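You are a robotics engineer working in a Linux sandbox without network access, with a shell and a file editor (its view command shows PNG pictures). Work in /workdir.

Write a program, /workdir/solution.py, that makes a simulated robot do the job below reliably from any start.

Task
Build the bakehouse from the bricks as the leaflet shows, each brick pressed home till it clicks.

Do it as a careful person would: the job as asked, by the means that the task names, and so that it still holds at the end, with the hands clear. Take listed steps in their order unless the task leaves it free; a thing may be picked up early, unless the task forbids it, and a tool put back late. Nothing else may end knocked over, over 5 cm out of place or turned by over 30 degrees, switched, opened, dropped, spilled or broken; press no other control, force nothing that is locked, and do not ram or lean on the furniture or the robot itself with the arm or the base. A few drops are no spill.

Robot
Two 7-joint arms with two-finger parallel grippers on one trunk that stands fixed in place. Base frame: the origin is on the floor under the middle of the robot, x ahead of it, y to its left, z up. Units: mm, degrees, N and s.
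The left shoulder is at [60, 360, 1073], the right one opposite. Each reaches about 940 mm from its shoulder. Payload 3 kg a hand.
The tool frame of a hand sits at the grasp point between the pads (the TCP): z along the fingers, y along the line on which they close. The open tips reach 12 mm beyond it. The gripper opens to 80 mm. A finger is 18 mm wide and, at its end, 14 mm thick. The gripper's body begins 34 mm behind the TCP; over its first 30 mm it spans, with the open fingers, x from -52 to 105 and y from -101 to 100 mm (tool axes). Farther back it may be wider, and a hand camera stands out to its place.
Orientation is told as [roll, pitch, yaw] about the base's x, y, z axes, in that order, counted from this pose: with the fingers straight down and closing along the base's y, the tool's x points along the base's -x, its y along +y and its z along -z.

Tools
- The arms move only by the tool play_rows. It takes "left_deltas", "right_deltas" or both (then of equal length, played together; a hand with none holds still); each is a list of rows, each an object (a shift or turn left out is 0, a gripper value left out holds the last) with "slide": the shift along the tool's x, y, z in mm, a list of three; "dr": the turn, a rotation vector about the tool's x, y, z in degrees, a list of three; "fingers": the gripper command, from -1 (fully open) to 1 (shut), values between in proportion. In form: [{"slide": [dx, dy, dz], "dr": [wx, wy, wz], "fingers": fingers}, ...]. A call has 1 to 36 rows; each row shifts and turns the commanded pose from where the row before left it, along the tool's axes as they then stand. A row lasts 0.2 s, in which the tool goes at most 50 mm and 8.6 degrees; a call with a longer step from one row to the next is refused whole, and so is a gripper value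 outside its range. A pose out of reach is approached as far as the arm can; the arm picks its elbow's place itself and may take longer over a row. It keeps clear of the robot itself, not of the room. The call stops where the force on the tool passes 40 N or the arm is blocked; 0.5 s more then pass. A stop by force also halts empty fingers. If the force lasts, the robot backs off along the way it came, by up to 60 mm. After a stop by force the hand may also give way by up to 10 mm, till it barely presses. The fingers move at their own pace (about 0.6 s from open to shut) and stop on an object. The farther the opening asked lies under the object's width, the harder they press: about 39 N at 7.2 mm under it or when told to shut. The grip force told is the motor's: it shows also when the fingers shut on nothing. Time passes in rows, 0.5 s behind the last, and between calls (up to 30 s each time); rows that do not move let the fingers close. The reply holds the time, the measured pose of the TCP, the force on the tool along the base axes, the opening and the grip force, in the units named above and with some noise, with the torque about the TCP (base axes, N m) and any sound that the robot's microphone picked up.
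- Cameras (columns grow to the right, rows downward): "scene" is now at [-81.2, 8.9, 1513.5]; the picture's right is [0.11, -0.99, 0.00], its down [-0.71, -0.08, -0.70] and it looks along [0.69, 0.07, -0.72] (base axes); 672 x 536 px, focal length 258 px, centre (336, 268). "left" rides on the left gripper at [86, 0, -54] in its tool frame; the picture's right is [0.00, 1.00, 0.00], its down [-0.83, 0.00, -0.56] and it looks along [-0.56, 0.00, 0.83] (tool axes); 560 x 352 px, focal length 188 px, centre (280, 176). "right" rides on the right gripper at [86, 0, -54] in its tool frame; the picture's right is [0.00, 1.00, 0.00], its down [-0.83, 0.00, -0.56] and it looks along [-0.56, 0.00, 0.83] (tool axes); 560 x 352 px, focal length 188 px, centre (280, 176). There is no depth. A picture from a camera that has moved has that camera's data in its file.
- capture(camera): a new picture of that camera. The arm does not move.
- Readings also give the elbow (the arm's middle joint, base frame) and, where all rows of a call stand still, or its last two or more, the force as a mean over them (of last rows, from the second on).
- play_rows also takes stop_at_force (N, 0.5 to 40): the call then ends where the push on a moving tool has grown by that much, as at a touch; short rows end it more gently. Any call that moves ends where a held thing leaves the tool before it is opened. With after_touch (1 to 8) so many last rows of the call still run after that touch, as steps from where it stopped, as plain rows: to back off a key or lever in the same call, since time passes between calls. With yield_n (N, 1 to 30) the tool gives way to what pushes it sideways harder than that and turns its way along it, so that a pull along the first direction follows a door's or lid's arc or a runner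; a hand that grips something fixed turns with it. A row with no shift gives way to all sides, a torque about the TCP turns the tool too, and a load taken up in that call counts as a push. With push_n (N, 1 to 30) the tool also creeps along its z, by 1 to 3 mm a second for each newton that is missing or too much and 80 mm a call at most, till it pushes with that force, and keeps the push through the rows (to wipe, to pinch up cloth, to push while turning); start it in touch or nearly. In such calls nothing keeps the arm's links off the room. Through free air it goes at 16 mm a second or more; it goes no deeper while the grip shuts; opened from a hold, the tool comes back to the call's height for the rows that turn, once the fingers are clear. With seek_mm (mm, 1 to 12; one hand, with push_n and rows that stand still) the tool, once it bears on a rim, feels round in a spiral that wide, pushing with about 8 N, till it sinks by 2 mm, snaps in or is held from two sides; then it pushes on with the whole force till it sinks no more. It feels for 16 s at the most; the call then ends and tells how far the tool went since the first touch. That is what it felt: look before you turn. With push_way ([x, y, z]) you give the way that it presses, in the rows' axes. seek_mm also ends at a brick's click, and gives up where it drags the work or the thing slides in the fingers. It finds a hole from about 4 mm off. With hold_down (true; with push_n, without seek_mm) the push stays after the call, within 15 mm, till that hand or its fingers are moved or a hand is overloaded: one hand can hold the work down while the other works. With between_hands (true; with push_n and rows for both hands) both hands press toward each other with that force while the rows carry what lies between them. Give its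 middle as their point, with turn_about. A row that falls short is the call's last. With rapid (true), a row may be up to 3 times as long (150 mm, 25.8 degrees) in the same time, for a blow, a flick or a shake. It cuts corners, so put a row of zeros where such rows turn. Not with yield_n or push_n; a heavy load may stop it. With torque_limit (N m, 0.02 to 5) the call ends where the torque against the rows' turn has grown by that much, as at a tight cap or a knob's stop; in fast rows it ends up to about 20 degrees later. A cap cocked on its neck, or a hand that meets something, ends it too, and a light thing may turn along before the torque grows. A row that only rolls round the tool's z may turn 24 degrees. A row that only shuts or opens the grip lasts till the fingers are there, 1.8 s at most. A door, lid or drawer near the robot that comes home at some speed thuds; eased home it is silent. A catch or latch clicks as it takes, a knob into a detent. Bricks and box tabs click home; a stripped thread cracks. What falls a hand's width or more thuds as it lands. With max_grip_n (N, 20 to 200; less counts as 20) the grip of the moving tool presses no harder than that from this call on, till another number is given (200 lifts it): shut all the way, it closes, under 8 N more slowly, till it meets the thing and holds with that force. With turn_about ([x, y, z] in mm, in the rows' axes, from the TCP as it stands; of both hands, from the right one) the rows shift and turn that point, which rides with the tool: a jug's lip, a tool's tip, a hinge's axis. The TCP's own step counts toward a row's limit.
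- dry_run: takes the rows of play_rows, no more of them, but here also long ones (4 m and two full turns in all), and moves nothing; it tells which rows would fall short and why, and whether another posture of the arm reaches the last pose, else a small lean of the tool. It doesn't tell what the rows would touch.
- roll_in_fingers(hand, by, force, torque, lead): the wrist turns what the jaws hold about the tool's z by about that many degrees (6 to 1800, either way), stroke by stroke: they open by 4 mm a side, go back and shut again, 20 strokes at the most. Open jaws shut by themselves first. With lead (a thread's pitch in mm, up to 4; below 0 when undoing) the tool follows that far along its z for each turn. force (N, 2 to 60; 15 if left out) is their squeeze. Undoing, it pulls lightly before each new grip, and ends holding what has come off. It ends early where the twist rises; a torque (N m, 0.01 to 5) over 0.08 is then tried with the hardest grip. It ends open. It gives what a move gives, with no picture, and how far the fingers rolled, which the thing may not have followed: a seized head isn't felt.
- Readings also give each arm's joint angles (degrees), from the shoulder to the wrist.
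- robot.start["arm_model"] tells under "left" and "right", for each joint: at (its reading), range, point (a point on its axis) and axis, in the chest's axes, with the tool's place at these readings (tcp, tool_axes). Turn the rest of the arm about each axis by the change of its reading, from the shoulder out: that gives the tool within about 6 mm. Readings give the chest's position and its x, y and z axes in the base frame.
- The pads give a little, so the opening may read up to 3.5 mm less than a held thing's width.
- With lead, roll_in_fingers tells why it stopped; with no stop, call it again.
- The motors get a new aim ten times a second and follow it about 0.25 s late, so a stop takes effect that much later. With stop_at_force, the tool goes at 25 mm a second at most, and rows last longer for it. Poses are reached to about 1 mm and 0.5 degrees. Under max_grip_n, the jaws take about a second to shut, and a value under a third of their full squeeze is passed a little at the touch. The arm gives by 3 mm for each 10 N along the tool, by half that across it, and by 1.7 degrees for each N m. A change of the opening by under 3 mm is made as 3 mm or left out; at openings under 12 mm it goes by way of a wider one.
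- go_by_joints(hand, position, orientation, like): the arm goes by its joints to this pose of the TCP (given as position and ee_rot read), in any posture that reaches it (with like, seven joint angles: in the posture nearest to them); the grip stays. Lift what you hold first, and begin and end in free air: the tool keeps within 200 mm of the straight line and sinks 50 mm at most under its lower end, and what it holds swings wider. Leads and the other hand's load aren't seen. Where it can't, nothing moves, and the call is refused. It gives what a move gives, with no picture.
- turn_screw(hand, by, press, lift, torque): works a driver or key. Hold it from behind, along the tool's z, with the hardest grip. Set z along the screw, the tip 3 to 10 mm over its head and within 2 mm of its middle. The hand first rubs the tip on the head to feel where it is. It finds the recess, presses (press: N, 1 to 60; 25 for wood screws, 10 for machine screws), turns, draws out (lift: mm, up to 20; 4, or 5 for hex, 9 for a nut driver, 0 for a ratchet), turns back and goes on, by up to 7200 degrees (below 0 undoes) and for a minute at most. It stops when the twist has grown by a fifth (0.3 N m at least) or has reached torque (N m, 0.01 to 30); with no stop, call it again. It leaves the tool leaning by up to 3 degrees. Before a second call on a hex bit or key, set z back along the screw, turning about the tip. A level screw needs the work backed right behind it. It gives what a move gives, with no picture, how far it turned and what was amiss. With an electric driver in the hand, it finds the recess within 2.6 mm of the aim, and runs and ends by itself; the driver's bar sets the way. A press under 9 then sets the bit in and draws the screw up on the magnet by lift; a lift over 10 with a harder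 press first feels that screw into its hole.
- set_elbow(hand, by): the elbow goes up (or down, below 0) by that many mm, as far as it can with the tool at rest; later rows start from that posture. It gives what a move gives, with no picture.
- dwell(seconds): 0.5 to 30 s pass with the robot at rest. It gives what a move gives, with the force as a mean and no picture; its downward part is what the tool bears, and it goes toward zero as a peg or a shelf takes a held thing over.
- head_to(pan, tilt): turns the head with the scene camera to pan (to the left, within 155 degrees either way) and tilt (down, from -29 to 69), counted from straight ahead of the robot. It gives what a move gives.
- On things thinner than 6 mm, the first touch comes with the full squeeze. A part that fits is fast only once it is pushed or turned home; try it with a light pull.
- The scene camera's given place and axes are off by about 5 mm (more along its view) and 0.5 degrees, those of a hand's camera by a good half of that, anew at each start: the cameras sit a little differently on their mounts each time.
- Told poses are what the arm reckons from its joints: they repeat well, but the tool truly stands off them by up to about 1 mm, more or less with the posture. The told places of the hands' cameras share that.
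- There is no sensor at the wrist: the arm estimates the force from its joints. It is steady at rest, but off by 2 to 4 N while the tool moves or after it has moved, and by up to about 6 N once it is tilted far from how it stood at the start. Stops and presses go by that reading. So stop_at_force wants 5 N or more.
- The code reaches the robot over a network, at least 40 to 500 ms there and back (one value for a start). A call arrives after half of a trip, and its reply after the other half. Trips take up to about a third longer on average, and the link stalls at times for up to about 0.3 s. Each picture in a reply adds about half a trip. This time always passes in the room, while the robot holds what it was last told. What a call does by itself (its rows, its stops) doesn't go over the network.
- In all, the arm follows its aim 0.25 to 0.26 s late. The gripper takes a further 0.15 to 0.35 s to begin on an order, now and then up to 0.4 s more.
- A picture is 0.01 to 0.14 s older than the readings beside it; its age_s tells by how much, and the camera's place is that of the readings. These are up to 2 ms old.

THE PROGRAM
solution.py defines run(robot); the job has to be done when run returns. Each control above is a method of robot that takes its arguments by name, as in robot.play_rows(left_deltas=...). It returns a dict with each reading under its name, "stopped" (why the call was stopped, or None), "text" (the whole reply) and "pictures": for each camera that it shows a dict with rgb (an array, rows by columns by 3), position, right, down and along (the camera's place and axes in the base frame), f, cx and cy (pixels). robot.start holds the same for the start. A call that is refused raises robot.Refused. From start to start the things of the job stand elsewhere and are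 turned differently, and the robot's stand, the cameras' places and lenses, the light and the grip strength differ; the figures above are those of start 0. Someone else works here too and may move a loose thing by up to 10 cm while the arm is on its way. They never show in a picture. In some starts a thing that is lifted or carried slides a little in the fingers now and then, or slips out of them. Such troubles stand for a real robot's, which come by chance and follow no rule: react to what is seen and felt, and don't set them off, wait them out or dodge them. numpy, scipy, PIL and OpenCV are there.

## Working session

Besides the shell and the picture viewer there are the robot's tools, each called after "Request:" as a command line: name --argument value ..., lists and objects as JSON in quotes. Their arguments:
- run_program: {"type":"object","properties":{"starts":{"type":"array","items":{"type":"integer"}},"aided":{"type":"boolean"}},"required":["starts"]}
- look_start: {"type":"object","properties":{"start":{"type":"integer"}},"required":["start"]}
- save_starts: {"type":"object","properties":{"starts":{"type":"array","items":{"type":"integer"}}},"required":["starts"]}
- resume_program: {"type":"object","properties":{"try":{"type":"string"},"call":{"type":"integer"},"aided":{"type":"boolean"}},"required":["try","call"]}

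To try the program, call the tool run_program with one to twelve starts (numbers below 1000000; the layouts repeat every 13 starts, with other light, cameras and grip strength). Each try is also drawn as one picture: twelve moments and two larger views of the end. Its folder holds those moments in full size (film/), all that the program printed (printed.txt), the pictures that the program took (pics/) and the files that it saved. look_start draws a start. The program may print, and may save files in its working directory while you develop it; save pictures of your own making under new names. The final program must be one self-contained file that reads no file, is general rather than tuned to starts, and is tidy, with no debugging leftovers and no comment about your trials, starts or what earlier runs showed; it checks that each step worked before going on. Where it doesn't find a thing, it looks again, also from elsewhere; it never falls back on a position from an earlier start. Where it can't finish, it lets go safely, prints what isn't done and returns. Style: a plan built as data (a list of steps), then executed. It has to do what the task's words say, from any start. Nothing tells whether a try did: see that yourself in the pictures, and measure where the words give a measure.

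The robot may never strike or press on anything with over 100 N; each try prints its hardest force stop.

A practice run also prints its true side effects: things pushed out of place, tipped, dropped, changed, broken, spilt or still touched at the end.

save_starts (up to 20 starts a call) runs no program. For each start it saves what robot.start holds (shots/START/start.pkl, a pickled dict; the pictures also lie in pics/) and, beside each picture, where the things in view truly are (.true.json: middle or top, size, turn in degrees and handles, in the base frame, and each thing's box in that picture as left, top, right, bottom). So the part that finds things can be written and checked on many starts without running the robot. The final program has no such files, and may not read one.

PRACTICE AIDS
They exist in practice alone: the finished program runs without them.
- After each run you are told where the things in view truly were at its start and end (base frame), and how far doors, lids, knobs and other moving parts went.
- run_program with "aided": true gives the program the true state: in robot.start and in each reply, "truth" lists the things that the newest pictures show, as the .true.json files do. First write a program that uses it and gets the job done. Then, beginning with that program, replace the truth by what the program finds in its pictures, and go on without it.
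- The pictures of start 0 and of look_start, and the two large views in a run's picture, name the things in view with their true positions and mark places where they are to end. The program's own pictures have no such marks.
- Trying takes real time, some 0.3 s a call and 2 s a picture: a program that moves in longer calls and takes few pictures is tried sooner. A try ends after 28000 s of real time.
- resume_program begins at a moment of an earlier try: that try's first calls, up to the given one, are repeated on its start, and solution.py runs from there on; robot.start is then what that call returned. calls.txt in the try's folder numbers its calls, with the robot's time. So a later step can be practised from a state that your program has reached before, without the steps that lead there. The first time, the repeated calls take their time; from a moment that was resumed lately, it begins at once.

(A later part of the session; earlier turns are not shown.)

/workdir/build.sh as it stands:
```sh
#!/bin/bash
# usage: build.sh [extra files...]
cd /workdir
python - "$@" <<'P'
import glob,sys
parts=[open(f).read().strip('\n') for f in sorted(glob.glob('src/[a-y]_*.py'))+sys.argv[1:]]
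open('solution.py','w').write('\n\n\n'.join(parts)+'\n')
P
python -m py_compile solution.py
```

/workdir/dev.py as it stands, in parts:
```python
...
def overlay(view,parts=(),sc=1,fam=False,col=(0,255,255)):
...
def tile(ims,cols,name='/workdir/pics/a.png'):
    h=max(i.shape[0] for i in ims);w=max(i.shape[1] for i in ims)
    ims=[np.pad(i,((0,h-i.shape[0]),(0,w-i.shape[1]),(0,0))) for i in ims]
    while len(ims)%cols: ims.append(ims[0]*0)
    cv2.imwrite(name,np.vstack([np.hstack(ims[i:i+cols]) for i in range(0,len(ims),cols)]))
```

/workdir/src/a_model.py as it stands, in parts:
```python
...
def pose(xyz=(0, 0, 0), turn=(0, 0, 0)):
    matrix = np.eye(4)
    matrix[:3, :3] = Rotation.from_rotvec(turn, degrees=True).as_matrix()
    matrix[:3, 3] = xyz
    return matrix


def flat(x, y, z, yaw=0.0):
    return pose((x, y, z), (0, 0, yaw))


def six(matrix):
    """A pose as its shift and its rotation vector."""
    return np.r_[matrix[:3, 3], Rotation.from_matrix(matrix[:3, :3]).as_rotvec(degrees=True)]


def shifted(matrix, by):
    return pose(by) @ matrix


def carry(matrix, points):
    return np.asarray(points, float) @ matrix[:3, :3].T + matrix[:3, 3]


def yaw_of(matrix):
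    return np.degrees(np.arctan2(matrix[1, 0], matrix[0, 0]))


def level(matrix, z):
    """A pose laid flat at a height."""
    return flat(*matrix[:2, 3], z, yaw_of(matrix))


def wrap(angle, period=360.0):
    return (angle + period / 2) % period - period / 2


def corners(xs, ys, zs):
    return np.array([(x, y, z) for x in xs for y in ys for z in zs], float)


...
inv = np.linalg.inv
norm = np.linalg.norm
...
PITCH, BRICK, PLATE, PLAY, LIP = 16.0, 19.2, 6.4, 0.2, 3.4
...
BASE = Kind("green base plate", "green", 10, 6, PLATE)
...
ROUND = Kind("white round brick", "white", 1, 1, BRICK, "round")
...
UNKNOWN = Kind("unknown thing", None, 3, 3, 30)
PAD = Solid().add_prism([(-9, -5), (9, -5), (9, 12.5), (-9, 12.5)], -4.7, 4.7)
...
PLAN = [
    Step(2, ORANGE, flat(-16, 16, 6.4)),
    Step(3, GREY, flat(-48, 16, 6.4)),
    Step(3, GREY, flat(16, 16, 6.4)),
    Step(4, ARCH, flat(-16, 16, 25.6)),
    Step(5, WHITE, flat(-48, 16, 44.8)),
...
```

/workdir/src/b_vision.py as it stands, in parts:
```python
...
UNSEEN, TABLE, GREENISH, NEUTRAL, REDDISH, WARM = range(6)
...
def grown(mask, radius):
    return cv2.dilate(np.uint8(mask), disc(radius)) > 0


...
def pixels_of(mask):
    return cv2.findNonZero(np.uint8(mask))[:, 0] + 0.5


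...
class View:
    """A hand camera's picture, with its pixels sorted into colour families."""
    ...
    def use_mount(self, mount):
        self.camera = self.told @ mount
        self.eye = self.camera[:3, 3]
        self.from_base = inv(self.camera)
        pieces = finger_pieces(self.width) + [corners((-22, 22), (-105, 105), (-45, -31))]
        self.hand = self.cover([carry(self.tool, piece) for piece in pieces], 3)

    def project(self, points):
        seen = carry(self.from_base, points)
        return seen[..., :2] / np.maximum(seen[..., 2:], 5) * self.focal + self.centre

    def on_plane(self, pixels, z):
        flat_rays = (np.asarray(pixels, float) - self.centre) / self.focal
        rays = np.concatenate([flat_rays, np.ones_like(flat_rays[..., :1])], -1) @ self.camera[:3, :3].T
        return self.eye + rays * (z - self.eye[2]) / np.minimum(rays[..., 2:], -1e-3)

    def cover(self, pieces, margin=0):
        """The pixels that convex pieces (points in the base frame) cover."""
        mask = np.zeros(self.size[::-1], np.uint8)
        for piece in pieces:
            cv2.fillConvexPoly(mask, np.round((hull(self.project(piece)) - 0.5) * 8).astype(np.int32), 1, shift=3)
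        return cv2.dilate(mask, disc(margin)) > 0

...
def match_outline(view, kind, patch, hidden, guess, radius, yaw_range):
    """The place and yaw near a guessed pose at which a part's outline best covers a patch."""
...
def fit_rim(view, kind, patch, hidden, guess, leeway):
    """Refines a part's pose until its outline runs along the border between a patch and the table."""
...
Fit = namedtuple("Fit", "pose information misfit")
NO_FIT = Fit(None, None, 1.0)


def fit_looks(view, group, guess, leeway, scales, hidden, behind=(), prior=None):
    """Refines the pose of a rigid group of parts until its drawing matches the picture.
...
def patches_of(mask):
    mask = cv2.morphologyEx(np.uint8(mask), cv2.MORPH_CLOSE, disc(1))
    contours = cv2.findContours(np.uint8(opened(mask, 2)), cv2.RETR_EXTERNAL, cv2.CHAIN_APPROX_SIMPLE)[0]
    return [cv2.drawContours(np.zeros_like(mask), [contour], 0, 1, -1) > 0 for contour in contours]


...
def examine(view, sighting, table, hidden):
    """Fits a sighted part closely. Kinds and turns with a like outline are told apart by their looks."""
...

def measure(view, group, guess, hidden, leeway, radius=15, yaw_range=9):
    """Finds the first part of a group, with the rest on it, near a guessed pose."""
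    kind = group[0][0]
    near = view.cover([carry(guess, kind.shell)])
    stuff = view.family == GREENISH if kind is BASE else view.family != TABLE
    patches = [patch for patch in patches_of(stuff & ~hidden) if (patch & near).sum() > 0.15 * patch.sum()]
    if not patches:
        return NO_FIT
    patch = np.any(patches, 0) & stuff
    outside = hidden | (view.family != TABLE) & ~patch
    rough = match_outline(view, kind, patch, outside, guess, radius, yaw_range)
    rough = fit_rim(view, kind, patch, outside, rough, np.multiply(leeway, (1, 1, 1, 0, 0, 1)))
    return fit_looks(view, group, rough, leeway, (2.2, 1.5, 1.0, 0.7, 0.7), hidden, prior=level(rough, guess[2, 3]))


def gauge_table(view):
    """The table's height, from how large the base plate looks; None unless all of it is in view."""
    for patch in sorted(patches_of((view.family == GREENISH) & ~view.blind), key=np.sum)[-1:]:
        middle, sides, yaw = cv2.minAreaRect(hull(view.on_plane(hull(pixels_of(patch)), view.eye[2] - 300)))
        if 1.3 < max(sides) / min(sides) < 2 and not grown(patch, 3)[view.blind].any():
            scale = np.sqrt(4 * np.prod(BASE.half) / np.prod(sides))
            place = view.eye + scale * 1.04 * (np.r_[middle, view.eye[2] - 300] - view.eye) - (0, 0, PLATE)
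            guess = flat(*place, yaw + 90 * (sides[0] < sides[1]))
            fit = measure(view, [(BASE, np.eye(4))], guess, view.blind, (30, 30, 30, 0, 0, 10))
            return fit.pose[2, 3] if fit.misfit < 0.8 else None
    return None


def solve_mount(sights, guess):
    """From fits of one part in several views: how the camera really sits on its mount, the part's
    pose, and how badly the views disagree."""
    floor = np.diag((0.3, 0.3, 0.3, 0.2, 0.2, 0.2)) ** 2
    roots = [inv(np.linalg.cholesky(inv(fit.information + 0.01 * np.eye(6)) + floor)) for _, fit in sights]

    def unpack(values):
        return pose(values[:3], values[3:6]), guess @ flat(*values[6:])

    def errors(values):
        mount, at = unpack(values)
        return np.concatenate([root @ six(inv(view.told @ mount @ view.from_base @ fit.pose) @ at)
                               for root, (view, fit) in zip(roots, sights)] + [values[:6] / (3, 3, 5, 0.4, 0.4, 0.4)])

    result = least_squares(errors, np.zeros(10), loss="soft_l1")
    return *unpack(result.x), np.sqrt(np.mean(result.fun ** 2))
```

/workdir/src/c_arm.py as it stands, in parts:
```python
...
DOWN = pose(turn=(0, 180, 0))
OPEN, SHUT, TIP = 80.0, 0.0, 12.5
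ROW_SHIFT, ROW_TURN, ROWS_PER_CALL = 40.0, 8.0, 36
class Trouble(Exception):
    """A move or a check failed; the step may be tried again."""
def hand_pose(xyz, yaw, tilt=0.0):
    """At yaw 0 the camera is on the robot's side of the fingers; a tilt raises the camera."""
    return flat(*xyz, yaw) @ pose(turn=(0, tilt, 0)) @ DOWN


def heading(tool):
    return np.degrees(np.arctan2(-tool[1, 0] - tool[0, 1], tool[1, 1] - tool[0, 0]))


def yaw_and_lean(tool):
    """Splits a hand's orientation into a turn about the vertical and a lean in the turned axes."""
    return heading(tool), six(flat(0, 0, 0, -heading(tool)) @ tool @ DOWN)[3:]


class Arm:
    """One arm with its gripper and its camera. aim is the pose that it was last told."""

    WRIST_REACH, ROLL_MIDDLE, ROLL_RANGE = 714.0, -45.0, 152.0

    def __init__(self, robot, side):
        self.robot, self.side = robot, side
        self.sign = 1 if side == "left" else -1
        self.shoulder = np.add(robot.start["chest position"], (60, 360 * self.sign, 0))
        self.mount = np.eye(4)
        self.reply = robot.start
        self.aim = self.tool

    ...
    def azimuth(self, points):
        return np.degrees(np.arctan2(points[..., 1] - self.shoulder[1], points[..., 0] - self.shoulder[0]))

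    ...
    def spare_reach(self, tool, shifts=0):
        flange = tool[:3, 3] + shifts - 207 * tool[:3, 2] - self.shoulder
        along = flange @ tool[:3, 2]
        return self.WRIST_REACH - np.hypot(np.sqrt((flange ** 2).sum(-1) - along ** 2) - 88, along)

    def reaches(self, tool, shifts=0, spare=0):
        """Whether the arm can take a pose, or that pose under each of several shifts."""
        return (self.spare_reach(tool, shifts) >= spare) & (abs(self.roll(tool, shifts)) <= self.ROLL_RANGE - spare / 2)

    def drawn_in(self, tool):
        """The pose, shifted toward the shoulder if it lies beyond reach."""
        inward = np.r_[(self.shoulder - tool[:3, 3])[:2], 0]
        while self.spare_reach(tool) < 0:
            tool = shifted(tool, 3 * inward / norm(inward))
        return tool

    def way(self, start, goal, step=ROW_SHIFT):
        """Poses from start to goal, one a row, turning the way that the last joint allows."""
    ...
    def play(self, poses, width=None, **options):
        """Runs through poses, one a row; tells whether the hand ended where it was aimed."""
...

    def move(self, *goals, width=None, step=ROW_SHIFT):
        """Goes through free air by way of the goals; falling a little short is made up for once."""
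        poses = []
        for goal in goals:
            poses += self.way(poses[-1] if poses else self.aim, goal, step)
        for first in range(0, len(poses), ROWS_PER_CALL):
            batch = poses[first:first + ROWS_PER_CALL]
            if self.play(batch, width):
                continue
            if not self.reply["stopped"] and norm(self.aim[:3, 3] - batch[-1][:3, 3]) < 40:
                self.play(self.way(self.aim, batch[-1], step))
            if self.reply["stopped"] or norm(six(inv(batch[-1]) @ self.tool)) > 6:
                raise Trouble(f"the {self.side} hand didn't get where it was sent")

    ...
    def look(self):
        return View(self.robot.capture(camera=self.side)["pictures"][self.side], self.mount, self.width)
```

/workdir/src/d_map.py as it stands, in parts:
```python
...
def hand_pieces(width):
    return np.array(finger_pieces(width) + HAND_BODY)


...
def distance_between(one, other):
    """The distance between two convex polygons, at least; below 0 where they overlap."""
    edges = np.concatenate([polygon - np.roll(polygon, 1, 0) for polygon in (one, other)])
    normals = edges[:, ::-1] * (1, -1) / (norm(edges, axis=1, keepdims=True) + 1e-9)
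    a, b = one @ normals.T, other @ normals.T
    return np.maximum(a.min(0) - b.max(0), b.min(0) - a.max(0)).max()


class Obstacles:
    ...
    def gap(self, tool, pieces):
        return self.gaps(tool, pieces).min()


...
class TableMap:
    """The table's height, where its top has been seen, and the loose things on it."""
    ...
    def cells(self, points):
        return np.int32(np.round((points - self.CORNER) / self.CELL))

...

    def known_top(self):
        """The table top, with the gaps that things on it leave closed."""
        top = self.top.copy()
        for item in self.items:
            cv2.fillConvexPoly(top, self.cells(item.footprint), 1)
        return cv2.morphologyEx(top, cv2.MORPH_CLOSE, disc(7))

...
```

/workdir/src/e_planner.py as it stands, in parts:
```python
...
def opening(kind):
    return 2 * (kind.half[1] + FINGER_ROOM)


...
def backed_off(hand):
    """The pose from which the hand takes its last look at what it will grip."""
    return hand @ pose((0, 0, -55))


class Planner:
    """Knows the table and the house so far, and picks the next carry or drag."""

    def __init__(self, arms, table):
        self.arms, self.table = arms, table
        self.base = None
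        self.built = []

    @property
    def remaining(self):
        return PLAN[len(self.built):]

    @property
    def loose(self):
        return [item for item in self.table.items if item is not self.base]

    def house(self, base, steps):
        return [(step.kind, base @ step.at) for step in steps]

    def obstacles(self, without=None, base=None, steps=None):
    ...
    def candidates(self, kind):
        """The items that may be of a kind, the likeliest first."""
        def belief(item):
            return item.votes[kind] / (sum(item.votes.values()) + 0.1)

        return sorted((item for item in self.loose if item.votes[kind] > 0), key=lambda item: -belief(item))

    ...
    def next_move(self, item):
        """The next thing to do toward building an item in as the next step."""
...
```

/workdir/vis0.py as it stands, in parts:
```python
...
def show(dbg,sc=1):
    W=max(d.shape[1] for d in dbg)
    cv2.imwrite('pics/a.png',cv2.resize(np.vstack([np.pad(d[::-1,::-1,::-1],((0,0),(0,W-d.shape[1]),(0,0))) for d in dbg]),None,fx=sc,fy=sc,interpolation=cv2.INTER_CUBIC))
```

```bash
cd /workdir; python - <<'E'
p='src/c_arm.py';s=open(p).read()
a=s.index("    def move(self")
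s=s[:a]+'''    def move(self, *goals, width=None):
        """Goes through free air by way of the goals; falling a little short is made up for once."""
        poses = []
        for goal in goals:
            poses += self.way(poses[-1] if poses else self.aim, goal) + [goal] * (goal is not goals[-1])
        for first in range(0, len(poses), ROWS_PER_CALL):
            batch = poses[first:first + ROWS_PER_CALL]
            if self.play(batch, width):
                continue
            if not self.reply["stopped"] and norm(self.aim[:3, 3] - batch[-1][:3, 3]) < 40:
                self.play(self.way(self.aim, batch[-1]))
            if self.reply["stopped"] or norm(six(inv(batch[-1]) @ self.tool)) > 6:
                raise Trouble(f"the {self.side} hand didn't get where it was sent")

    def feel(self, goal):
        """Goes down to a goal, the last bit slowly; tells whether the hand touched something on the way."""
        near = shifted(goal, (0, 0, np.clip(self.aim[2, 3] - goal[2, 3], 0, 6)))
        poses = self.way(self.aim, near, 5) + self.way(near, goal, 2)
        for first in range(0, len(poses), ROWS_PER_CALL):
            self.play(poses[first:first + ROWS_PER_CALL], stop_at_force=7)
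            if self.reply["stopped"]:
                return True
        return False

    def settle(self, goal, swing):
        """Gets to a nearby goal precisely. The joints stick on small steps, so every try swings out first."""
        aim = goal @ inv(self.tool) @ self.aim
        for _ in range(5):
            out = shifted(aim, swing) @ flat(0, 0, 0, 2)
            if not self.play([out, out, aim, aim]) and self.reply["stopped"]:
                raise Trouble(f"the {self.side} hand met something")
            miss = six(inv(self.tool) @ goal)
            if norm(miss[:3]) < 0.3 and norm(miss[3:]) < 0.35:
                return
            aim = aim @ pose(0.8 * miss[:3], 0.8 * miss[3:])

    def push_down(self, force, poses):
        self.play(poses, push_n=force, push_way=(-self.aim[2, :3]).tolist())

    def rise(self, height):
        self.move(self.drawn_in(shifted(self.aim, (0, 0, height))))

    def set_fingers(self, width):
        self.play([self.aim], width)

    def look(self):
        return View(self.robot.capture(camera=self.side)["pictures"][self.side], self.mount, self.width)

    def overhead(self, place, height):
        """The pose from which the camera looks straight down on a place, or as nearly as the arm reaches."""
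        yaw = self.azimuth(np.asarray(place))
        return self.drawn_in(hand_pose(carry(flat(*place[:2], height, yaw), (-40, 0, 0)), yaw + 180, 35))
'''
s=s.replace('''        self.mount = np.eye(4)
''','''        self.mount, self.load = np.eye(4), None
''')
s=s.replace('''    """One arm with its gripper and its camera. aim is the pose that it was last told."""''','''    """One arm with its gripper and its camera. aim is the pose that it was last told, load what it holds."""''')
s=s.replace("while self.spare_reach(tool) < 0:","while self.spare_reach(tool) < 2:")
open(p,'w').write(s)

p='src/e_planner.py';s=open(p).read()
s=s.replace('''    @property
    def loose(self):
        return [item for item in self.table.items if item is not self.base]
''','''    @property
    def loose(self):
        return [item for item in self.table.items if item is not self.base]
''')
open(p,'w').write(s)
E
cat > src/f_builder.py <<'E'
# ------------------------------------------------------------------------------------------
# Doing it

Load = namedtuple("Load", "kind at")  # at: the part's pose in the tool frame
IN_HAND = (3, 0.5, 2, 0.7, 4, 0.7)
ON_SITE = (10, 10, 2, 0.5, 0.5, 5)
GOOD_FIT = 0.7
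HOVER, READY = 32.0, 6.5  # heights of a part over its seat: clear of its neighbours, and just over the studs
PUSHES = (16, 24, 30)


class Builder:
    """Looks, grips, carries and presses."""

    def __init__(self, robot):
        self.robot = robot
        self.arms = [Arm(robot, side) for side in ("left", "right")]
        self.table = TableMap(None)
        self.planner = Planner(self.arms, self.table)
        self.surveys = 0

    # Moving about

    def travel(self, arm, goal, width=None):
        """Goes up, across and down to a goal, or to as low above it as is safe. The other arm makes room."""
        for other in self.arms:
            if other is not arm:
                self.park(other)
        self.cruise(arm, goal, width)

    def park(self, arm):
        if arm.aim[0, 3] > 480 or arm.sign * arm.aim[1, 3] < 380:
            self.cruise(arm, hand_pose((450, 420 * arm.sign, self.table.height + 260), heading(arm.aim)) if
                        abs(wrap(arm.sign * heading(arm.aim) - arm.ROLL_MIDDLE)) < 120 else
                        hand_pose((450, 420 * arm.sign, self.table.height + 260), 0))

    def cruise(self, arm, goal, width=None):
        obstacles = self.planner.obstacles()
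        pieces = np.r_[hand_pieces(arm.width), hand_pieces(arm.width if width is None else width)]
        if arm.load:
            pieces = np.r_[pieces, [carry(arm.load.at, arm.load.kind.box)]]

        def at_height(tool, z):
            return shifted(tool, (0, 0, z - tool[2, 3]))

        def safe_height(tool, z):
            z = max(z, self.table.height + 30 + tool[2, 3] - carry(tool, pieces)[..., 2].min())
            while z < self.table.height + 300 and obstacles.gap(at_height(tool, z), pieces) < 8:
                z += 4
            return z

        top = max(arm.aim[2, 3], goal[2, 3])
        for tool in arm.way(arm.aim, goal, 12):
            top = safe_height(tool, top)
        corners_of_way = [at_height(arm.aim, top), at_height(goal, top), at_height(goal, safe_height(goal, goal[2, 3]))]
        arm.move(*map(arm.drawn_in, corners_of_way), width=width)

    # Looking

    def house_cover(self, view, margin):
        base = self.planner.base
        things = [(BASE, base.pose)] + self.planner.house(base.pose, self.planner.built) if base else []
        return view.cover([carry(at, kind.shell) for kind, at in things], margin)

    def load_cover(self, view, arm):
        return view.cover([carry(view.tool @ arm.load.at, arm.load.kind.box)] if arm.load else [], 4)

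    def base_has_moved(self, view, hidden):
        inner = view.cover([carry(self.planner.base.pose, corners((-68, 68), (-36, 36), (PLATE,)))]) & ~hidden
        return (inner & (view.family == TABLE)).sum() > 0.08 * inner.sum() + 40

    def note(self, view, arm):
        """Enters a picture in the map; returns the items in it with their sightings."""
        covered = self.load_cover(view, arm)
        if self.planner.base and self.base_has_moved(view, view.blind | covered):
            self.find_base(arm)
        return self.table.note(view, covered | self.house_cover(view, 5))

    def look_down(self, arm, place, height=175):
        self.travel(arm, arm.overhead(place, self.table.height + height), None if arm.load else SHUT)
        return arm.look()

    def survey(self, arm):
        """Looks over the arm's half of the table, from other places each time."""
        x, spread = ((730, 0), (680, 50), (790, -50))[self.surveys // 2 % 3]
        self.surveys += 1
        views = []
        for y in (450, 270, 90):
            views.append(self.look_down(arm, (x, arm.sign * (y + spread))))
            self.note(views[-1], arm)
        return views

    def get_bearings(self):
        """Finds the table and what is on it, and where each camera really sits."""
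        views = [(View(self.robot.start["pictures"][arm.side], arm.mount, arm.width), arm) for arm in self.arms]
        self.table.height = self.find_table(views)
        for view, arm in views:
            self.note(view, arm)
        heights = []
        for arm in self.arms:
            views += [(view, arm) for view in self.survey(arm)]
            heights.append(self.calibrate(arm))
        self.table.height, self.table.items = np.mean(heights), []
        for view, arm in views:
            view.use_mount(arm.mount)
            self.note(view, arm)
        self.planner.base = self.find(BASE)
        self.table.items.remove(self.planner.base)
        self.find_base(min(self.arms, key=lambda arm: norm(arm.shoulder - self.planner.base.pose[:3, 3])))

    def find_table(self, views):
        heights = [height for view, _ in views if (height := gauge_table(view))]
        for (x, y), arm in product(((700, 160), (720, 330), (660, 250)), self.arms):
            if not heights:
                arm.move(arm.overhead((x, arm.sign * y), arm.aim[2, 3]), width=SHUT)
                views.append((arm.look(), arm))
                arm.move(hand_pose((450, 420 * arm.sign, arm.aim[2, 3]), 0))
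                heights = [height for view, _ in views[-1:] if (height := gauge_table(view))]
        if not heights:
            raise Trouble("the base plate is nowhere to be seen")
        return np.mean(heights)

    def calibrate(self, arm):
        """Looks at one part from all round to find how the camera sits on the hand; returns the table's height."""
        def stations(item):
            place, obstacles = item.pose[:3, 3], self.planner.obstacles()
            turns = [(140, 0), (45, 0), (0, 30), (-45, 0), (-90, 30), (-140, 0), (-135, 30)]
            poses = [hand_pose(place + (0, 0, 12), arm.azimuth(place) + arm.sign * (roll + arm.ROLL_MIDDLE), tilt)
                     @ pose((10, 0, -65 - tilt)) for roll, tilt in turns[::-1]]
            return [tool for tool in poses if arm.reaches(tool, spare=5) and obstacles.gap(tool, hand_pieces(SHUT)) > 15]

        def merit(item):
            return len(stations(item)) + (item.kind is BASE) + (item.kind.colour in ("white", "orange")) / 2

        tried = []
        for _ in range(5):
            item = max((item for item in self.table.items if item.kind.form in ("block", "arch") and item.kind is not UNKNOWN
                        and item not in tried), key=merit, default=None)
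            if item is None:
                break
            tried.append(item)
            sights, guess = [], item.pose
            for tool in stations(item):
                self.travel(arm, tool, SHUT)
                view = arm.look()
                fit = measure(view, [(item.kind, np.eye(4))], guess, view.blind, (10, 10, 10, 1, 1, 10), 25, 15)
                if fit.misfit < GOOD_FIT:
                    sights.append((view, fit))
                    guess = level(fit.pose, guess[2, 3])
            if len(sights) >= 5:
                mount, at, discord = solve_mount(sights, guess)
                if discord < 1.5:
                    arm.mount = mount
                    return at[2, 3]
            self.survey(arm)
        raise Trouble(f"the {arm.side} camera couldn't be calibrated")

    def find(self, kind):
        """The likeliest item of a kind; where there is none, the table is searched again."""
        for _ in range(3):
            for item in self.planner.candidates(kind):
                return item
            for arm in self.arms:
                self.survey(arm)
        raise Trouble(f"no {kind.name} is to be found")

    def house_group(self):
        return [(BASE, np.eye(4))] + [(step.kind, step.at) for step in self.planner.built]

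    def set_base(self, at):
        base = self.planner.base
        base.settle(BASE, level(at, self.table.height))
        self.table.mark(base.footprint)

    def find_base(self, arm):
        """Finds the base plate anew, with the house on it, wherever it may have been moved."""
        for height in (200, 240, 170):
            view = self.look_down(arm, self.planner.base.pose[:2, 3], height)
            hidden = view.blind | self.load_cover(view, arm)
            for patch in sorted(patches_of((view.family == GREENISH) & ~hidden), key=np.sum)[-1:]:
                middle = view.on_plane(pixels_of(patch), self.table.height + PLATE).mean(0)
                last = self.planner.base.pose
                guess = flat(*middle[:2], self.table.height, yaw_of(last))
                guess = match_outline(view, BASE, patch, hidden | (view.family > GREENISH), guess, 50, 90)
                stances = sorted(BASE.stances(guess), key=lambda at: abs(wrap(yaw_of(at) - yaw_of(last))))
                fit = min((measure(view, self.house_group(), at, hidden, ON_SITE) for at in stances[:1 + len(self.planner.built)]),
                          key=lambda fit: fit.misfit)
                if fit.misfit < GOOD_FIT:
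                    return self.set_base(fit.pose)
        raise Trouble("the base plate can't be made out")

    def inspect(self, arm, item, hand, width):
        """Takes a close look at what the hand is about to touch."""
        self.travel(arm, backed_off(hand), width)
        view = arm.look()
        sighting = self.note(view, arm).get(item)
        if item is self.planner.base:
            fit = measure(view, self.house_group(), item.pose, view.blind, ON_SITE)
            self.set_base(fit.pose) if fit.misfit < GOOD_FIT else self.find_base(arm)
        elif sighting:
            kind, fit = examine(view, sighting, self.table.height, view.blind | self.house_cover(view, 3))
            item.settle(kind, level(fit.pose, self.table.height))
        else:
            if item in self.table.items:
                self.table.items.remove(item)
            self.note(self.look_down(arm, item.pose[:2, 3]), arm)

    def measure_load(self, arm, view, scales, behind=()):
        kind = arm.load.kind
        pads = [(PAD, view.tool @ pose((0, side * (kind.half[1] + 4.7), 0))) for side in (-1, 1)]
        leeway = np.multiply(IN_HAND, (1, 1, 1, 1, 1, kind is not ROUND))
        fit = fit_looks(view, [(kind, np.eye(4))], view.tool @ arm.load.at, leeway, scales,
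                        np.zeros_like(view.hand), [*behind, *pads])
        arm.load = Load(kind, inv(view.tool) @ fit.pose)
        return fit.misfit

    def measure_seat(self, arm, base, first):
        """Measures the house and the held part in one picture; returns the plate's pose and the hand's."""
        view = arm.look()
        hidden, group = view.blind | self.load_cover(view, arm), self.house_group()
        fit = (measure(view, group, base, hidden, ON_SITE) if first else
               fit_looks(view, group, base, ON_SITE, (1.2, 0.8, 0.7), hidden))
        if fit.misfit > GOOD_FIT:
            raise Trouble("the house isn't where it was")
        self.set_base(fit.pose)
        behind = [(kind, fit.pose @ at) for kind, at in group]
        if self.measure_load(arm, view, (1.6, 1.1, 0.8, 0.7), behind) > 0.8:
            raise Trouble(f"the {arm.load.kind.name} doesn't sit right in the fingers")
        return fit.pose, view.tool

    # Handling

    def check_grip(self, arm):
        if abs(arm.width - (2 * arm.load.kind.half[1] - 0.8)) > 2:
            kind, arm.load = arm.load.kind, None
            raise Trouble(f"the fingers don't hold the {kind.name}")

    def pick_up(self, move):
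        arm, item = move.arm, move.item
        self.travel(arm, shifted(move.hand, (0, 0, 25)), opening(item.kind))
        if arm.feel(move.hand) and arm.tool[2, 3] > move.hand[2, 3] + 2.5:
            raise Trouble(f"the fingers met something beside the {item.kind.name}")
        arm.set_fingers(SHUT)
        off = six(inv(move.start) @ move.hand @ inv(arm.tool) @ move.start) * (1, 0, 1, 0, 1, 0)
        arm.load = Load(item.kind, inv(move.hand) @ move.start @ pose(off[:3], off[3:]))
        self.check_grip(arm)
        self.table.items.remove(item)
        arm.rise(35)
        self.check_grip(arm)
        if self.measure_load(arm, arm.look(), (2.2, 1.5, 1.0, 0.7, 0.7)) > 0.8:
            raise Trouble(f"what the fingers hold is no {item.kind.name}")

    def put_down(self, arm, item, goal):
        hand = goal @ inv(arm.load.at)
        self.travel(arm, shifted(hand, (0, 0, 20)))
        self.check_grip(arm)
        if arm.feel(shifted(hand, (0, 0, -1))) and arm.tool[2, 3] > hand[2, 3] + 3:
            raise Trouble(f"the spot for the {item.kind.name} isn't free")
        item.settle(item.kind, goal)
        self.table.items.append(item)
        self.let_go(arm)

    def let_go(self, arm):
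        kind, arm.load = arm.load.kind, None
        arm.set_fingers(opening(kind))
        arm.rise(45)

    def drag(self, move):
        arm = move.arm
        self.travel(arm, shifted(move.hand, (0, 0, 20)), move.width)
        if not arm.feel(shifted(move.hand, (0, 0, -7))) or arm.tool[2, 3] > move.hand[2, 3] + 4:
            raise Trouble(f"the fingers didn't come to rest on the {move.item.kind.name}")
        start = arm.tool
        arm.push_down(7, arm.way(arm.aim, shifted(arm.aim, move.shift), max(5, norm(move.shift) / 35)))
        gone = (arm.tool - start)[:3, 3] * (1, 1, 0)
        move.item.settle(move.item.kind, shifted(move.item.pose, gone))
        arm.rise(45)
        if move.item is self.planner.base:
            self.find_base(arm)

    def build_in(self, arm, goal):
        """Brings the held part over its studs by sight and presses it home."""
        step, built = self.planner.remaining[0], self.planner.built
        beside = [other.at[:3, 3] for other in built if other.at[2, 3] + other.kind.height > goal[2, 3] + 1]
        away = (goal[:3, 3] - np.mean(beside, 0)) * (1, 1, 0) if beside else np.zeros(3)
        away /= norm(away) + 1e-9

        def hand_at(aside, height):
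            return base @ shifted(goal, aside + (0, 0, height)) @ inv(arm.load.at)

        base = self.planner.base.pose
        for attempt in range(4):
            self.travel(arm, hand_at(1.5 * away, HOVER))
            self.check_grip(arm)
            base, _ = self.measure_seat(arm, base, True)
            arm.move(shifted(hand_at(1.5 * away, 0), (0, 0, arm.aim[2, 3] - hand_at(away, 0)[2, 3])))
            if arm.feel(hand_at(1.5 * away, READY + 1)):
                raise Trouble(f"the {step.kind.name} met something on its way down")
            swing = base[:3, :3] @ (4 * away if beside else (3, 3, 0)) + (0, 0, 6)
            for _ in range(3):
                base, hand = self.measure_seat(arm, base, False)
                correction = hand_at(0.1 * away, READY) @ inv(hand)
                miss = six(inv(hand) @ correction @ hand)
                arm_goal = correction @ arm.tool
                if norm(miss[:3]) < 0.35 and norm(miss[3:]) < 0.5:
                    break
                arm.settle(arm_goal, swing)
                if norm(miss[:3]) < 3:
                    break
            seat = arm_goal[2, 3] - READY
            for force in PUSHES:
                arm.push_down(force, [arm.aim] * 4)
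                if arm.clicked:
                    self.let_go(arm)
                    return
            arm.rise(45)
        raise Trouble(f"the {step.kind.name} doesn't click home")

    def perform(self, move):
        if isinstance(move, Drag):
            return self.drag(move)
        try:
            self.pick_up(move)
            if move.step:
                self.build_in(move.arm, move.goal)
                self.planner.built.append(move.step)
            else:
                self.put_down(move.arm, move.item, move.goal)
        except Trouble:
            if move.arm.load:
                move.arm.rise(30)
                self.put_down(move.arm, move.item, move.start)
            raise

    def advance(self, step):
        """Makes one move toward a step, once a close look has borne the move out."""
        looked_at = None
        for _ in range(6):
            move = self.planner.next_move(self.find(step.kind))
            if move is None:
                raise Trouble(f"there is no way to get at the {step.kind.name}")
            if (looked_at and move.arm is looked_at.arm and move.item is looked_at.item
                    and norm(six(inv(looked_at.hand) @ move.hand)) < 25):
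                return self.perform(move)
            self.inspect(move.arm, move.item, move.hand, move.width if isinstance(move, Drag) else opening(move.item.kind))
            looked_at = move

    def build(self, step):
        troubles = 0
        for _ in range(30):
            try:
                self.advance(step)
            except Trouble as trouble:
                print(f"Step {step.number}: {trouble}.")
                troubles += 1
                if troubles > 5:
                    break
                for arm in self.arms:
                    if arm.aim[2, 3] < self.table.height + 200:
                        arm.set_fingers(max(arm.width, 2) + 8) if not arm.load and arm.width > 3 else None
                        arm.rise(40)
                        self.note(self.look_down(arm, arm.aim[:2, 3]), arm)
            if step in self.planner.built[-1:]:
                return
        raise Trouble(f"the {step.kind.name} couldn't be built in")


def run(robot):
    builder = Builder(robot)
    try:
        builder.get_bearings()
        for step in PLAN:
            builder.build(step)
    except Trouble as trouble:
        print(f"Stopped: {trouble}.")
    for arm in builder.arms:
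        builder.park(arm)
E
python - <<'E'
p='/workdir/src/d_map.py';s=open(p).read()
s=s.replace('''    def known_top(self):''','''    def mark(self, outline):
        """Counts an outline as table top. What was seen deep inside it was a part of the house."""
        cv2.fillConvexPoly(self.top, self.cells(outline), 1)
        self.items = [item for item in self.items if distance_between(item.footprint, outline) > -8]

    def known_top(self):''')
open(p,'w').write(s)
p='/workdir/src/f_builder.py';s=open(p).read()
s=s.replace("if step in self.planner.built[-1:]:","if any(done is step for done in self.planner.built):")
open(p,'w').write(s)
E
cat > probes/dbg.py <<'E'
import pickle, time, traceback
np.set_printoptions(precision=2, suppress=True, linewidth=200)
LOG = open('log.txt', 'w')
def log(*a):
    print(*a, file=LOG, flush=True)
G = dict(n=0, truth={}, b=None)
def tname(t): return t['name']
def _look(self):
    r = self.robot.capture(camera=self.side)
    v = View(r['pictures'][self.side], self.mount, self.width)
    b = G['b']
    pickle.dump(dict(pic=r['pictures'][self.side], width=self.width, side=self.side, truth=r.get('truth'), mount=self.mount,
                     load=self.load and (self.load.kind.name, self.load.at), table=b.table.height, built=len(b.planner.built),
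                     base=b.planner.base and b.planner.base.pose, tool=self.tool), open(f"v{G['n']:03d}.pkl", 'wb'))
    G['truth'] = r.get('truth') or []
    log(f"  look v{G['n']:03d} {self.side} at", self.tool[:3, 3], round(heading(self.tool)), 'cam-tcp', v.tool[:3, 3] - self.tool[:3, 3], 'cpu', round(time.process_time()))
    G['n'] += 1
    return v
Arm.look = _look
_play = Arm.play
def _p(self, poses, width=None, **o):
    ok = _play(self, poses, width, **o)
    r = self.reply
    extra = [l for l in r['text'].splitlines() if 'heard' in l or 'reach' in l or 'left the' in l]
    if o or not ok or extra or width is not None and len(poses) == 1:
        log('   play', self.side[0], len(poses), {k: v for k, v in o.items() if k != 'push_way'}, 't', r['t'], 'at', self.tool[:3, 3], 'off', six(inv(poses[-1]) @ self.tool), 'F', r[self.side + '_wrist_force'], 'w', self.width, r['stopped'], extra)
    return ok
Arm.play = _p
def wrap_fn(name, show):
    f = globals()[name]
    def g(*a, **k):
        r = f(*a, **k); show(r, *a); return r
    globals()[name] = g
def near_truth(at):
    ts = [t for t in G['truth'] if 'centre' in t]
    if not ts: return ''
    t = min(ts, key=lambda t: norm(np.array(t['centre'][:2]) - at[:2, 3]))
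    return f"| {t['name'][:26]} {t['centre']} {t['yaw']}"
wrap_fn('solve_mount', lambda r, *a: log('  mount', six(r[0]), 'target', six(r[1]), 'discord', round(r[2], 2), len(a[0])))
wrap_fn('measure', lambda r, *a: log('  measure', a[1][0][0].name, None if r.pose is None else six(r.pose), round(r.misfit, 2)))
wrap_fn('examine', lambda r, *a: log('  examine', a[1].kind.name, '->', r[0].name, six(r[1].pose), round(r[1].misfit, 2), near_truth(r[1].pose)))
def wrap_m(cls, name, before=None, after=None):
    f = getattr(cls, name)
    def g(*a, **k):
        if before: before(*a)
        r = f(*a, **k)
        if after: after(r, *a)
        return r
    setattr(cls, name, g)
wrap_m(Builder, '__init__', after=lambda r, b, *a: G.update(b=b))
wrap_m(Builder, 'perform', before=lambda b, m: log('PERFORM', type(m).__name__, m.arm.side, m.item.kind.name, six(m.item.pose)[[0, 1, 5]], 'tilt', round(norm(yaw_and_lean(m.hand)[1])), m.shift if isinstance(m, Drag) else ('step' if m.step else six(m.goal)[[0, 1, 5]])))
wrap_m(Builder, 'measure_load', after=lambda r, b, arm, *a: log('  load', six(arm.load.at @ DOWN)[:3], yaw_and_lean(arm.load.at), round(r, 2)))
wrap_m(Builder, 'measure_seat', after=lambda r, b, arm, *a: log('  seat base', six(r[0]), 'part rel', six(inv(r[0] @ b.planner.remaining[0].at) @ r[1] @ arm.load.at)[:3], 'pos', (inv(r[0]) @ r[1] @ arm.load.at)[:3, 3]))
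wrap_m(Builder, 'get_bearings', after=lambda r, b: log('MAP', b.table.height, [(i.kind.name, i.pose[:2, 3].round().tolist(), round(i.votes[i.kind] / sum(i.votes.values()), 2)) for i in b.table.items]))
wrap_m(Arm, 'settle', after=lambda r, arm, goal, sw: log('  settled', six(inv(arm.tool) @ goal)))
_print = print
def print(*a, **k):
    _print(*a, **k)
    if 'file' not in k: _print('!!', *a, file=LOG, flush=True)
E
./build.sh probes/dbg.py; python simplan.py 9 10
```

```text
9 18 3s r:red slope/0/70 rDRAG:green bas/0>629,-169 L R R r:white arc/15/174 L R L/15 L R R R R L/15 L r:yellow sl/15/66 R/15
```

Request:
run_program --starts '[9]' --aided true

```text
start 9: the program ran to its end; ended at 136 s after 50 calls; force stops 0; side effects: none; picture: runs/013_start9/film.png
truly, at the start (base frame, mm): green base plate middle [629.0, -289.0, 745.0], turned -90.0 degrees; orange two-by-two building plate middle [832.0, 298.0, 745.0], turned -47.0 degrees; grey two-by-two brick middle [595.0, -432.0, 752.0], turned -100.0 degrees; grey two-by-two brick middle [778.0, -80.0, 752.0], turned 115.0 degrees; white two-by-six arch brick middle [831.0, 5.0, 752.0], turned 52.0 degrees; white two-by-two brick middle [786.0, -281.0, 752.0], turned -147.0 degrees; white two-by-two brick middle [695.0, 239.0, 752.0], turned 61.0 degrees; brown two-by-eight building plate middle [643.0, 361.0, 745.0], turned 93.0 degrees; red two-by-two brick middle [654.0, -520.0, 752.0], turned 6.0 degrees; red two-by-three sloped brick middle [706.0, -99.0, 752.0], turned 135.0 degrees; red two-by-three sloped brick middle [798.0, -192.0, 752.0], turned 15.0 degrees; black two-by-two brick middle [759.0, -525.0, 752.0], turned -67.0 degrees; brown two-by-two brick middle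 [748.0, 51.0, 752.0], turned -133.0 degrees; yellow two-by-two sloped brick middle [861.0, -451.0, 752.0], turned -35.0 degrees; white round brick middle [588.0, -52.0, 752.0], turned 157.0 degrees
truly, at the end (base frame, mm): green base plate middle [629.0, -289.0, 745.0], turned -90.0 degrees; orange two-by-two building plate middle [832.0, 298.0, 745.0], turned -47.0 degrees; grey two-by-two brick middle [595.0, -432.0, 752.0], turned -100.0 degrees; grey two-by-two brick middle [778.0, -80.0, 752.0], turned 115.0 degrees; white two-by-six arch brick middle [831.0, 5.0, 752.0], turned 52.0 degrees; white two-by-two brick middle [786.0, -281.0, 752.0], turned -147.0 degrees; white two-by-two brick middle [695.0, 239.0, 752.0], turned 61.0 degrees; brown two-by-eight building plate middle [643.0, 361.0, 745.0], turned 93.0 degrees; red two-by-two brick middle [654.0, -520.0, 752.0], turned 6.0 degrees; red two-by-three sloped brick middle [706.0, -99.0, 752.0], turned 135.0 degrees; red two-by-three sloped brick middle [798.0, -192.0, 752.0], turned 15.0 degrees; black two-by-two brick middle [759.0, -525.0, 752.0], turned -67.0 degrees; brown two-by-two brick middle [748.0, 51.0, 752.0], turned -133.0 degrees; yellow two-by-two sloped brick middle [861.0, -451.0, 752.0], turned -35.0 degrees; white round brick middle [588.0, -52.0, 752.0], turned 157.0 degrees
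Stopped: the base plate can't be made out.
```

```bash
cd /workdir; cut -c1-250 runs/013_start9/log.txt
```

```text
  measure green base plate [ 630.79 -291.63  736.93    0.      0.     90.66] 0.3
  measure green base plate [ 627.74 -286.11  742.54    0.      0.     89.71] 0.32
  look v000 left at [690.3 445.3 915.3] -172 cam-tcp [-0.6   0.39 -0.69] cpu 4
  look v001 left at [689.9 275.3 914.6] 173 cam-tcp [-0.15  0.84 -0.71] cpu 4
  look v002 left at [692.2 104.4 914.6] 158 cam-tcp [-0.25  0.66 -0.43] cpu 5
  look v003 left at [654.9 246.  838.6] 169 cam-tcp [-0.05  0.44 -0.82] cpu 6
  measure white brick [693.84 238.83 742.34  -0.86   0.58 -28.64] 0.19
  look v004 left at [703.4 235.3 816. ] 164 cam-tcp [-0.56  0.91 -0.71] cpu 6
  measure white brick [694.15 238.84 740.9   -0.89   0.56 -27.8 ] 0.27
  look v005 left at [661.7 216.4 839. ] -146 cam-tcp [-0.24  0.61 -0.78] cpu 7
  measure white brick [694.38 239.02 743.    -0.84   0.12 -28.64] 0.2
  look v006 left at [695.2 248.4 816.4] -101 cam-tcp [-0.36  0.68 -1.01] cpu 7
  measure white brick [694.65 239.5  740.65  -1.    -0.07 -28.69] 0.3
  look v007 left at [715.3 205.9 837.9] -56 cam-tcp [-0.04  0.4  -0.56] cpu 7
  measure white brick [695.08 239.67 742.79  -0.34  -0.86 -28.62] 0.18
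  look v008 left at [684.3 240.4 816. ] -11 cam-tcp [-0.28  0.46 -0.4 ] cpu 8
  measure white brick [693.36 240.13 741.69  -0.55  -0.35 -28.8 ] 0.31
  look v009 left at [692.3 228.6 815.8] 84 cam-tcp [ 0.09  0.35 -0.14] cpu 8
  measure white brick [693.83 236.75 743.41  -0.9   -0.18 -28.75] 0.34
  mount [ 0.29  1.06  1.12  0.34 -0.3  -0.01] target [694.05 239.48 741.09   0.     0.   -28.66] discord 1.47 7
  look v010 right at [ 690.7 -444.3  915.1] 172 cam-tcp [-0.11  0.26 -0.24] cpu 9
  look v011 right at [ 690.1 -274.5  914.7] -172 cam-tcp [-0.1   0.27  0.31] cpu 9
  look v012 right at [ 692.7 -104.2  914.2] -158 cam-tcp [-0.16  0.16  0.27] cpu 11
  look v013 right at [ 590.9 -290.1  840.3] -172 cam-tcp [-0.   -0.25 -0.21] cpu 12
  measure green base plate [ 630.16 -290.28  747.      0.13   -0.36  -90.17] 0.74
  look v014 right at [ 639.2 -282.9  817.8] -168 cam-tcp [-0.2   0.46 -0.03] cpu 13
  measure green base plate [ 633.56 -288.56  746.59   -0.3    -0.43  -89.85] 0.35
  look v015 right at [ 598.8 -261.4  839.6] 142 cam-tcp [-0.1   0.15  0.39] cpu 14
  measure green base plate [ 628.71 -289.63  746.85   -0.05    0.27  -90.13] 0.66
  look v016 right at [ 630.7 -294.9  817.5] 97 cam-tcp [0.19 0.57 0.39] cpu 15
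  measure green base plate [ 629.37 -292.48  746.72   -0.37    0.32  -89.94] 0.46
  look v017 right at [ 652.8 -254.2  839.9] 52 cam-tcp [0.08 0.38 0.07] cpu 16
  measure green base plate [ 627.85 -287.45  745.7     0.01    0.61  -90.11] 0.75
  look v018 right at [ 619.6 -286.8  817.9] 8 cam-tcp [0.11 0.09 0.32] cpu 17
  measure green base plate [ 626.1  -288.84  746.24    0.54    0.45  -89.92] 0.31
  look v019 right at [ 628.9 -275.6  817.6] -88 cam-tcp [-0.1   0.21  0.56] cpu 18
  measure green base plate [ 630.35 -285.03  746.34    0.75   -0.33  -89.94] 0.36
  mount [-0.23 -0.85  7.92  0.04 -0.21 -0.6 ] target [ 629.75 -288.85  739.28    0.      0.    -89.54] discord 0.69 5
  look v020 right at [ 589.7 -291.8  939.5] -173 cam-tcp [-0.24 -0.15  0.1 ] cpu 24
  measure green base plate [ 630.24 -287.92  739.52   -0.52    0.33  -89.37] 0.74
  look v021 right at [ 588.8 -292.1  979.7] -173 cam-tcp [-0.21  0.24  0.29] cpu 25
  measure green base plate [ 630.2  -287.76  739.66   -0.23    0.16  -89.22] 0.72
  look v022 right at [ 588.7 -291.5  910.4] -173 cam-tcp [ 0.12 -0.42 -0.48] cpu 26
  measure green base plate [ 629.84 -287.9   738.8     0.36   -0.08  -89.49] 0.76
!! Stopped: the base plate can't be made out.
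```

```bash
cd /workdir; cat >> dev.py <<'E'
def loadv(run,n):
    d=pickle.load(open(glob.glob(f'/workdir/runs/{run:03d}_*/v{n:03d}.pkl')[0],'rb'))
    return View(d['pic'],d['mount'],d['width']),d
def crop(view,im,at,kind,sc,m=15):
    px=view.project(carry(at,kind.box));lo=np.clip(px.min(0)-m,0,None).astype(int);hi=np.minimum(px.max(0)+m,view.size).astype(int)
    return np.ascontiguousarray(im[::-1,::-1][lo[1]*sc:hi[1]*sc,lo[0]*sc:hi[0]*sc][::-1,::-1])
E
python - <<'E'
from dev import *
v,d=loadv(13,22);at=pose((629.84,-287.9,738.8),(0.36,-0.08,-89.49))
tile([crop(v,overlay(v,[],5),at,BASE,5),crop(v,overlay(v,[(BASE,at)],5),at,BASE,5)],2)
E
```

```text
(no output)
```

View /workdir/pics/a.png

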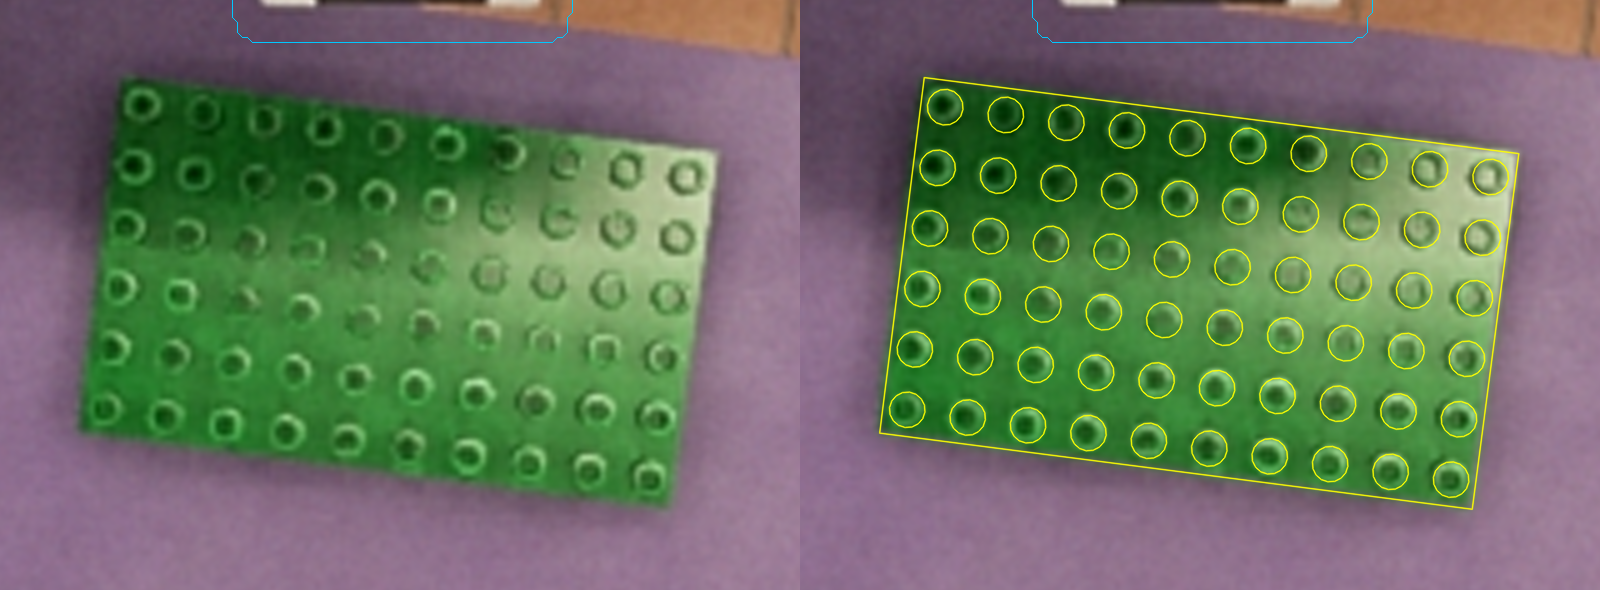

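```bash
cd /workdir; python - <<'E'
p='src/b_vision.py';s=open(p).read()
a=s.index("def measure(");b=s.index("def gauge_table")
s=s[:a]+'''def measure(view, group, guess, hidden, leeway, radius=15, yaw_range=9):
    """Fits the first part of a group, with the rest on it, within a radius of a guessed pose.
    Returns None unless the fit agrees with the part's outline in the picture."""
    kind, scales = group[0][0], (1.2, 0.8, 0.7)
    stuff = view.family == GREENISH if kind is BASE else view.family != TABLE
    rough = guess
    if radius:
        near = view.cover([carry(guess, kind.shell)])
        patches = [patch for patch in patches_of(stuff & ~hidden) if (patch & near).sum() > 0.15 * patch.sum()]
        if not patches:
            return None
        patch = np.any(patches, 0) & stuff
        outside = hidden | (view.family != TABLE) & ~patch
        rough = match_outline(view, kind, patch, outside, guess, radius, yaw_range)
        rough = fit_rim(view, kind, patch, outside, rough, np.multiply(leeway, (1, 1, 1, 0, 0, 1)))
        scales = (2.2, 1.6) + scales
    fit = fit_looks(view, group, rough, leeway, scales, hidden, prior=level(rough, guess[2, 3]))
    drawn = view.cover([carry(fit.pose, kind.shell)])
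    shown = ~hidden & ~view.cover([carry(fit.pose @ at, other.shell) for other, at in group[1:]], 2)
    wrong = ~grown(~drawn, 2) & (view.family == TABLE) | grown(drawn, 10) & ~grown(drawn, 3) & stuff
    return fit if fit.misfit < 0.88 and (wrong & shown).sum() < 0.02 * (drawn & shown).sum() else None


'''+s[b:]
s=s.replace("return fit.pose[2, 3] if fit.misfit < 0.8 else None","return fit and fit.pose[2, 3]")
s=s.replace("NO_FIT = Fit(None, None, 1.0)\n","")
open(p,'w').write(s)
p='src/f_builder.py';s=open(p).read()
s=s.replace("GOOD_FIT = 0.7\n","")
s=s.replace("""                if fit.misfit < GOOD_FIT:
                    sights""","""                if fit:
                    sights""")
s=s.replace("""                fit = min((measure(view, self.house_group(), at, hidden, ON_SITE) for at in stances[:1 + len(self.planner.built)]),
                          key=lambda fit: fit.misfit)
                if fit.misfit < GOOD_FIT:
                    return self.set_base(fit.pose)
""","""                fits = [measure(view, self.house_group(), at, hidden, ON_SITE) for at in stances[:1 + len(self.planner.built)]]
                if any(fits):
                    return self.set_base(min(filter(None, fits), key=lambda fit: fit.misfit).pose)
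""")
s=s.replace("self.set_base(fit.pose) if fit.misfit < GOOD_FIT else self.find_base(arm)","self.set_base(fit.pose) if fit else self.find_base(arm)")
s=s.replace("""        fit = (measure(view, group, base, hidden, ON_SITE) if first else
               fit_looks(view, group, base, ON_SITE, (1.2, 0.8, 0.7), hidden))
        if fit.misfit > GOOD_FIT:
""","""        fit = measure(view, group, base, hidden, ON_SITE, 15 * first)
        if not fit:
""")
s=s.replace("(10, 10, 10, 1, 1, 10), 25, 15)","(10, 10, 10, 0.5, 0.5, 10), 25, 15)")
open(p,'w').write(s)
p='src/b_vision.py';s=open(p).read()
s=s.replace("floor = np.diag((0.3, 0.3, 0.3, 0.2, 0.2, 0.2)) ** 2","floor = np.diag((0.3, 0.3, 0.3, 0.7, 0.7, 0.25)) ** 2")
open(p,'w').write(s)
p='probes/dbg.py';s=open(p).read()
s=s.replace("None if r.pose is None else six(r.pose), round(r.misfit, 2))","r and (six(r.pose), round(r.misfit, 2)))")
open(p,'w').write(s)
E
./build.sh probes/dbg.py
```

```text
(no output)
```

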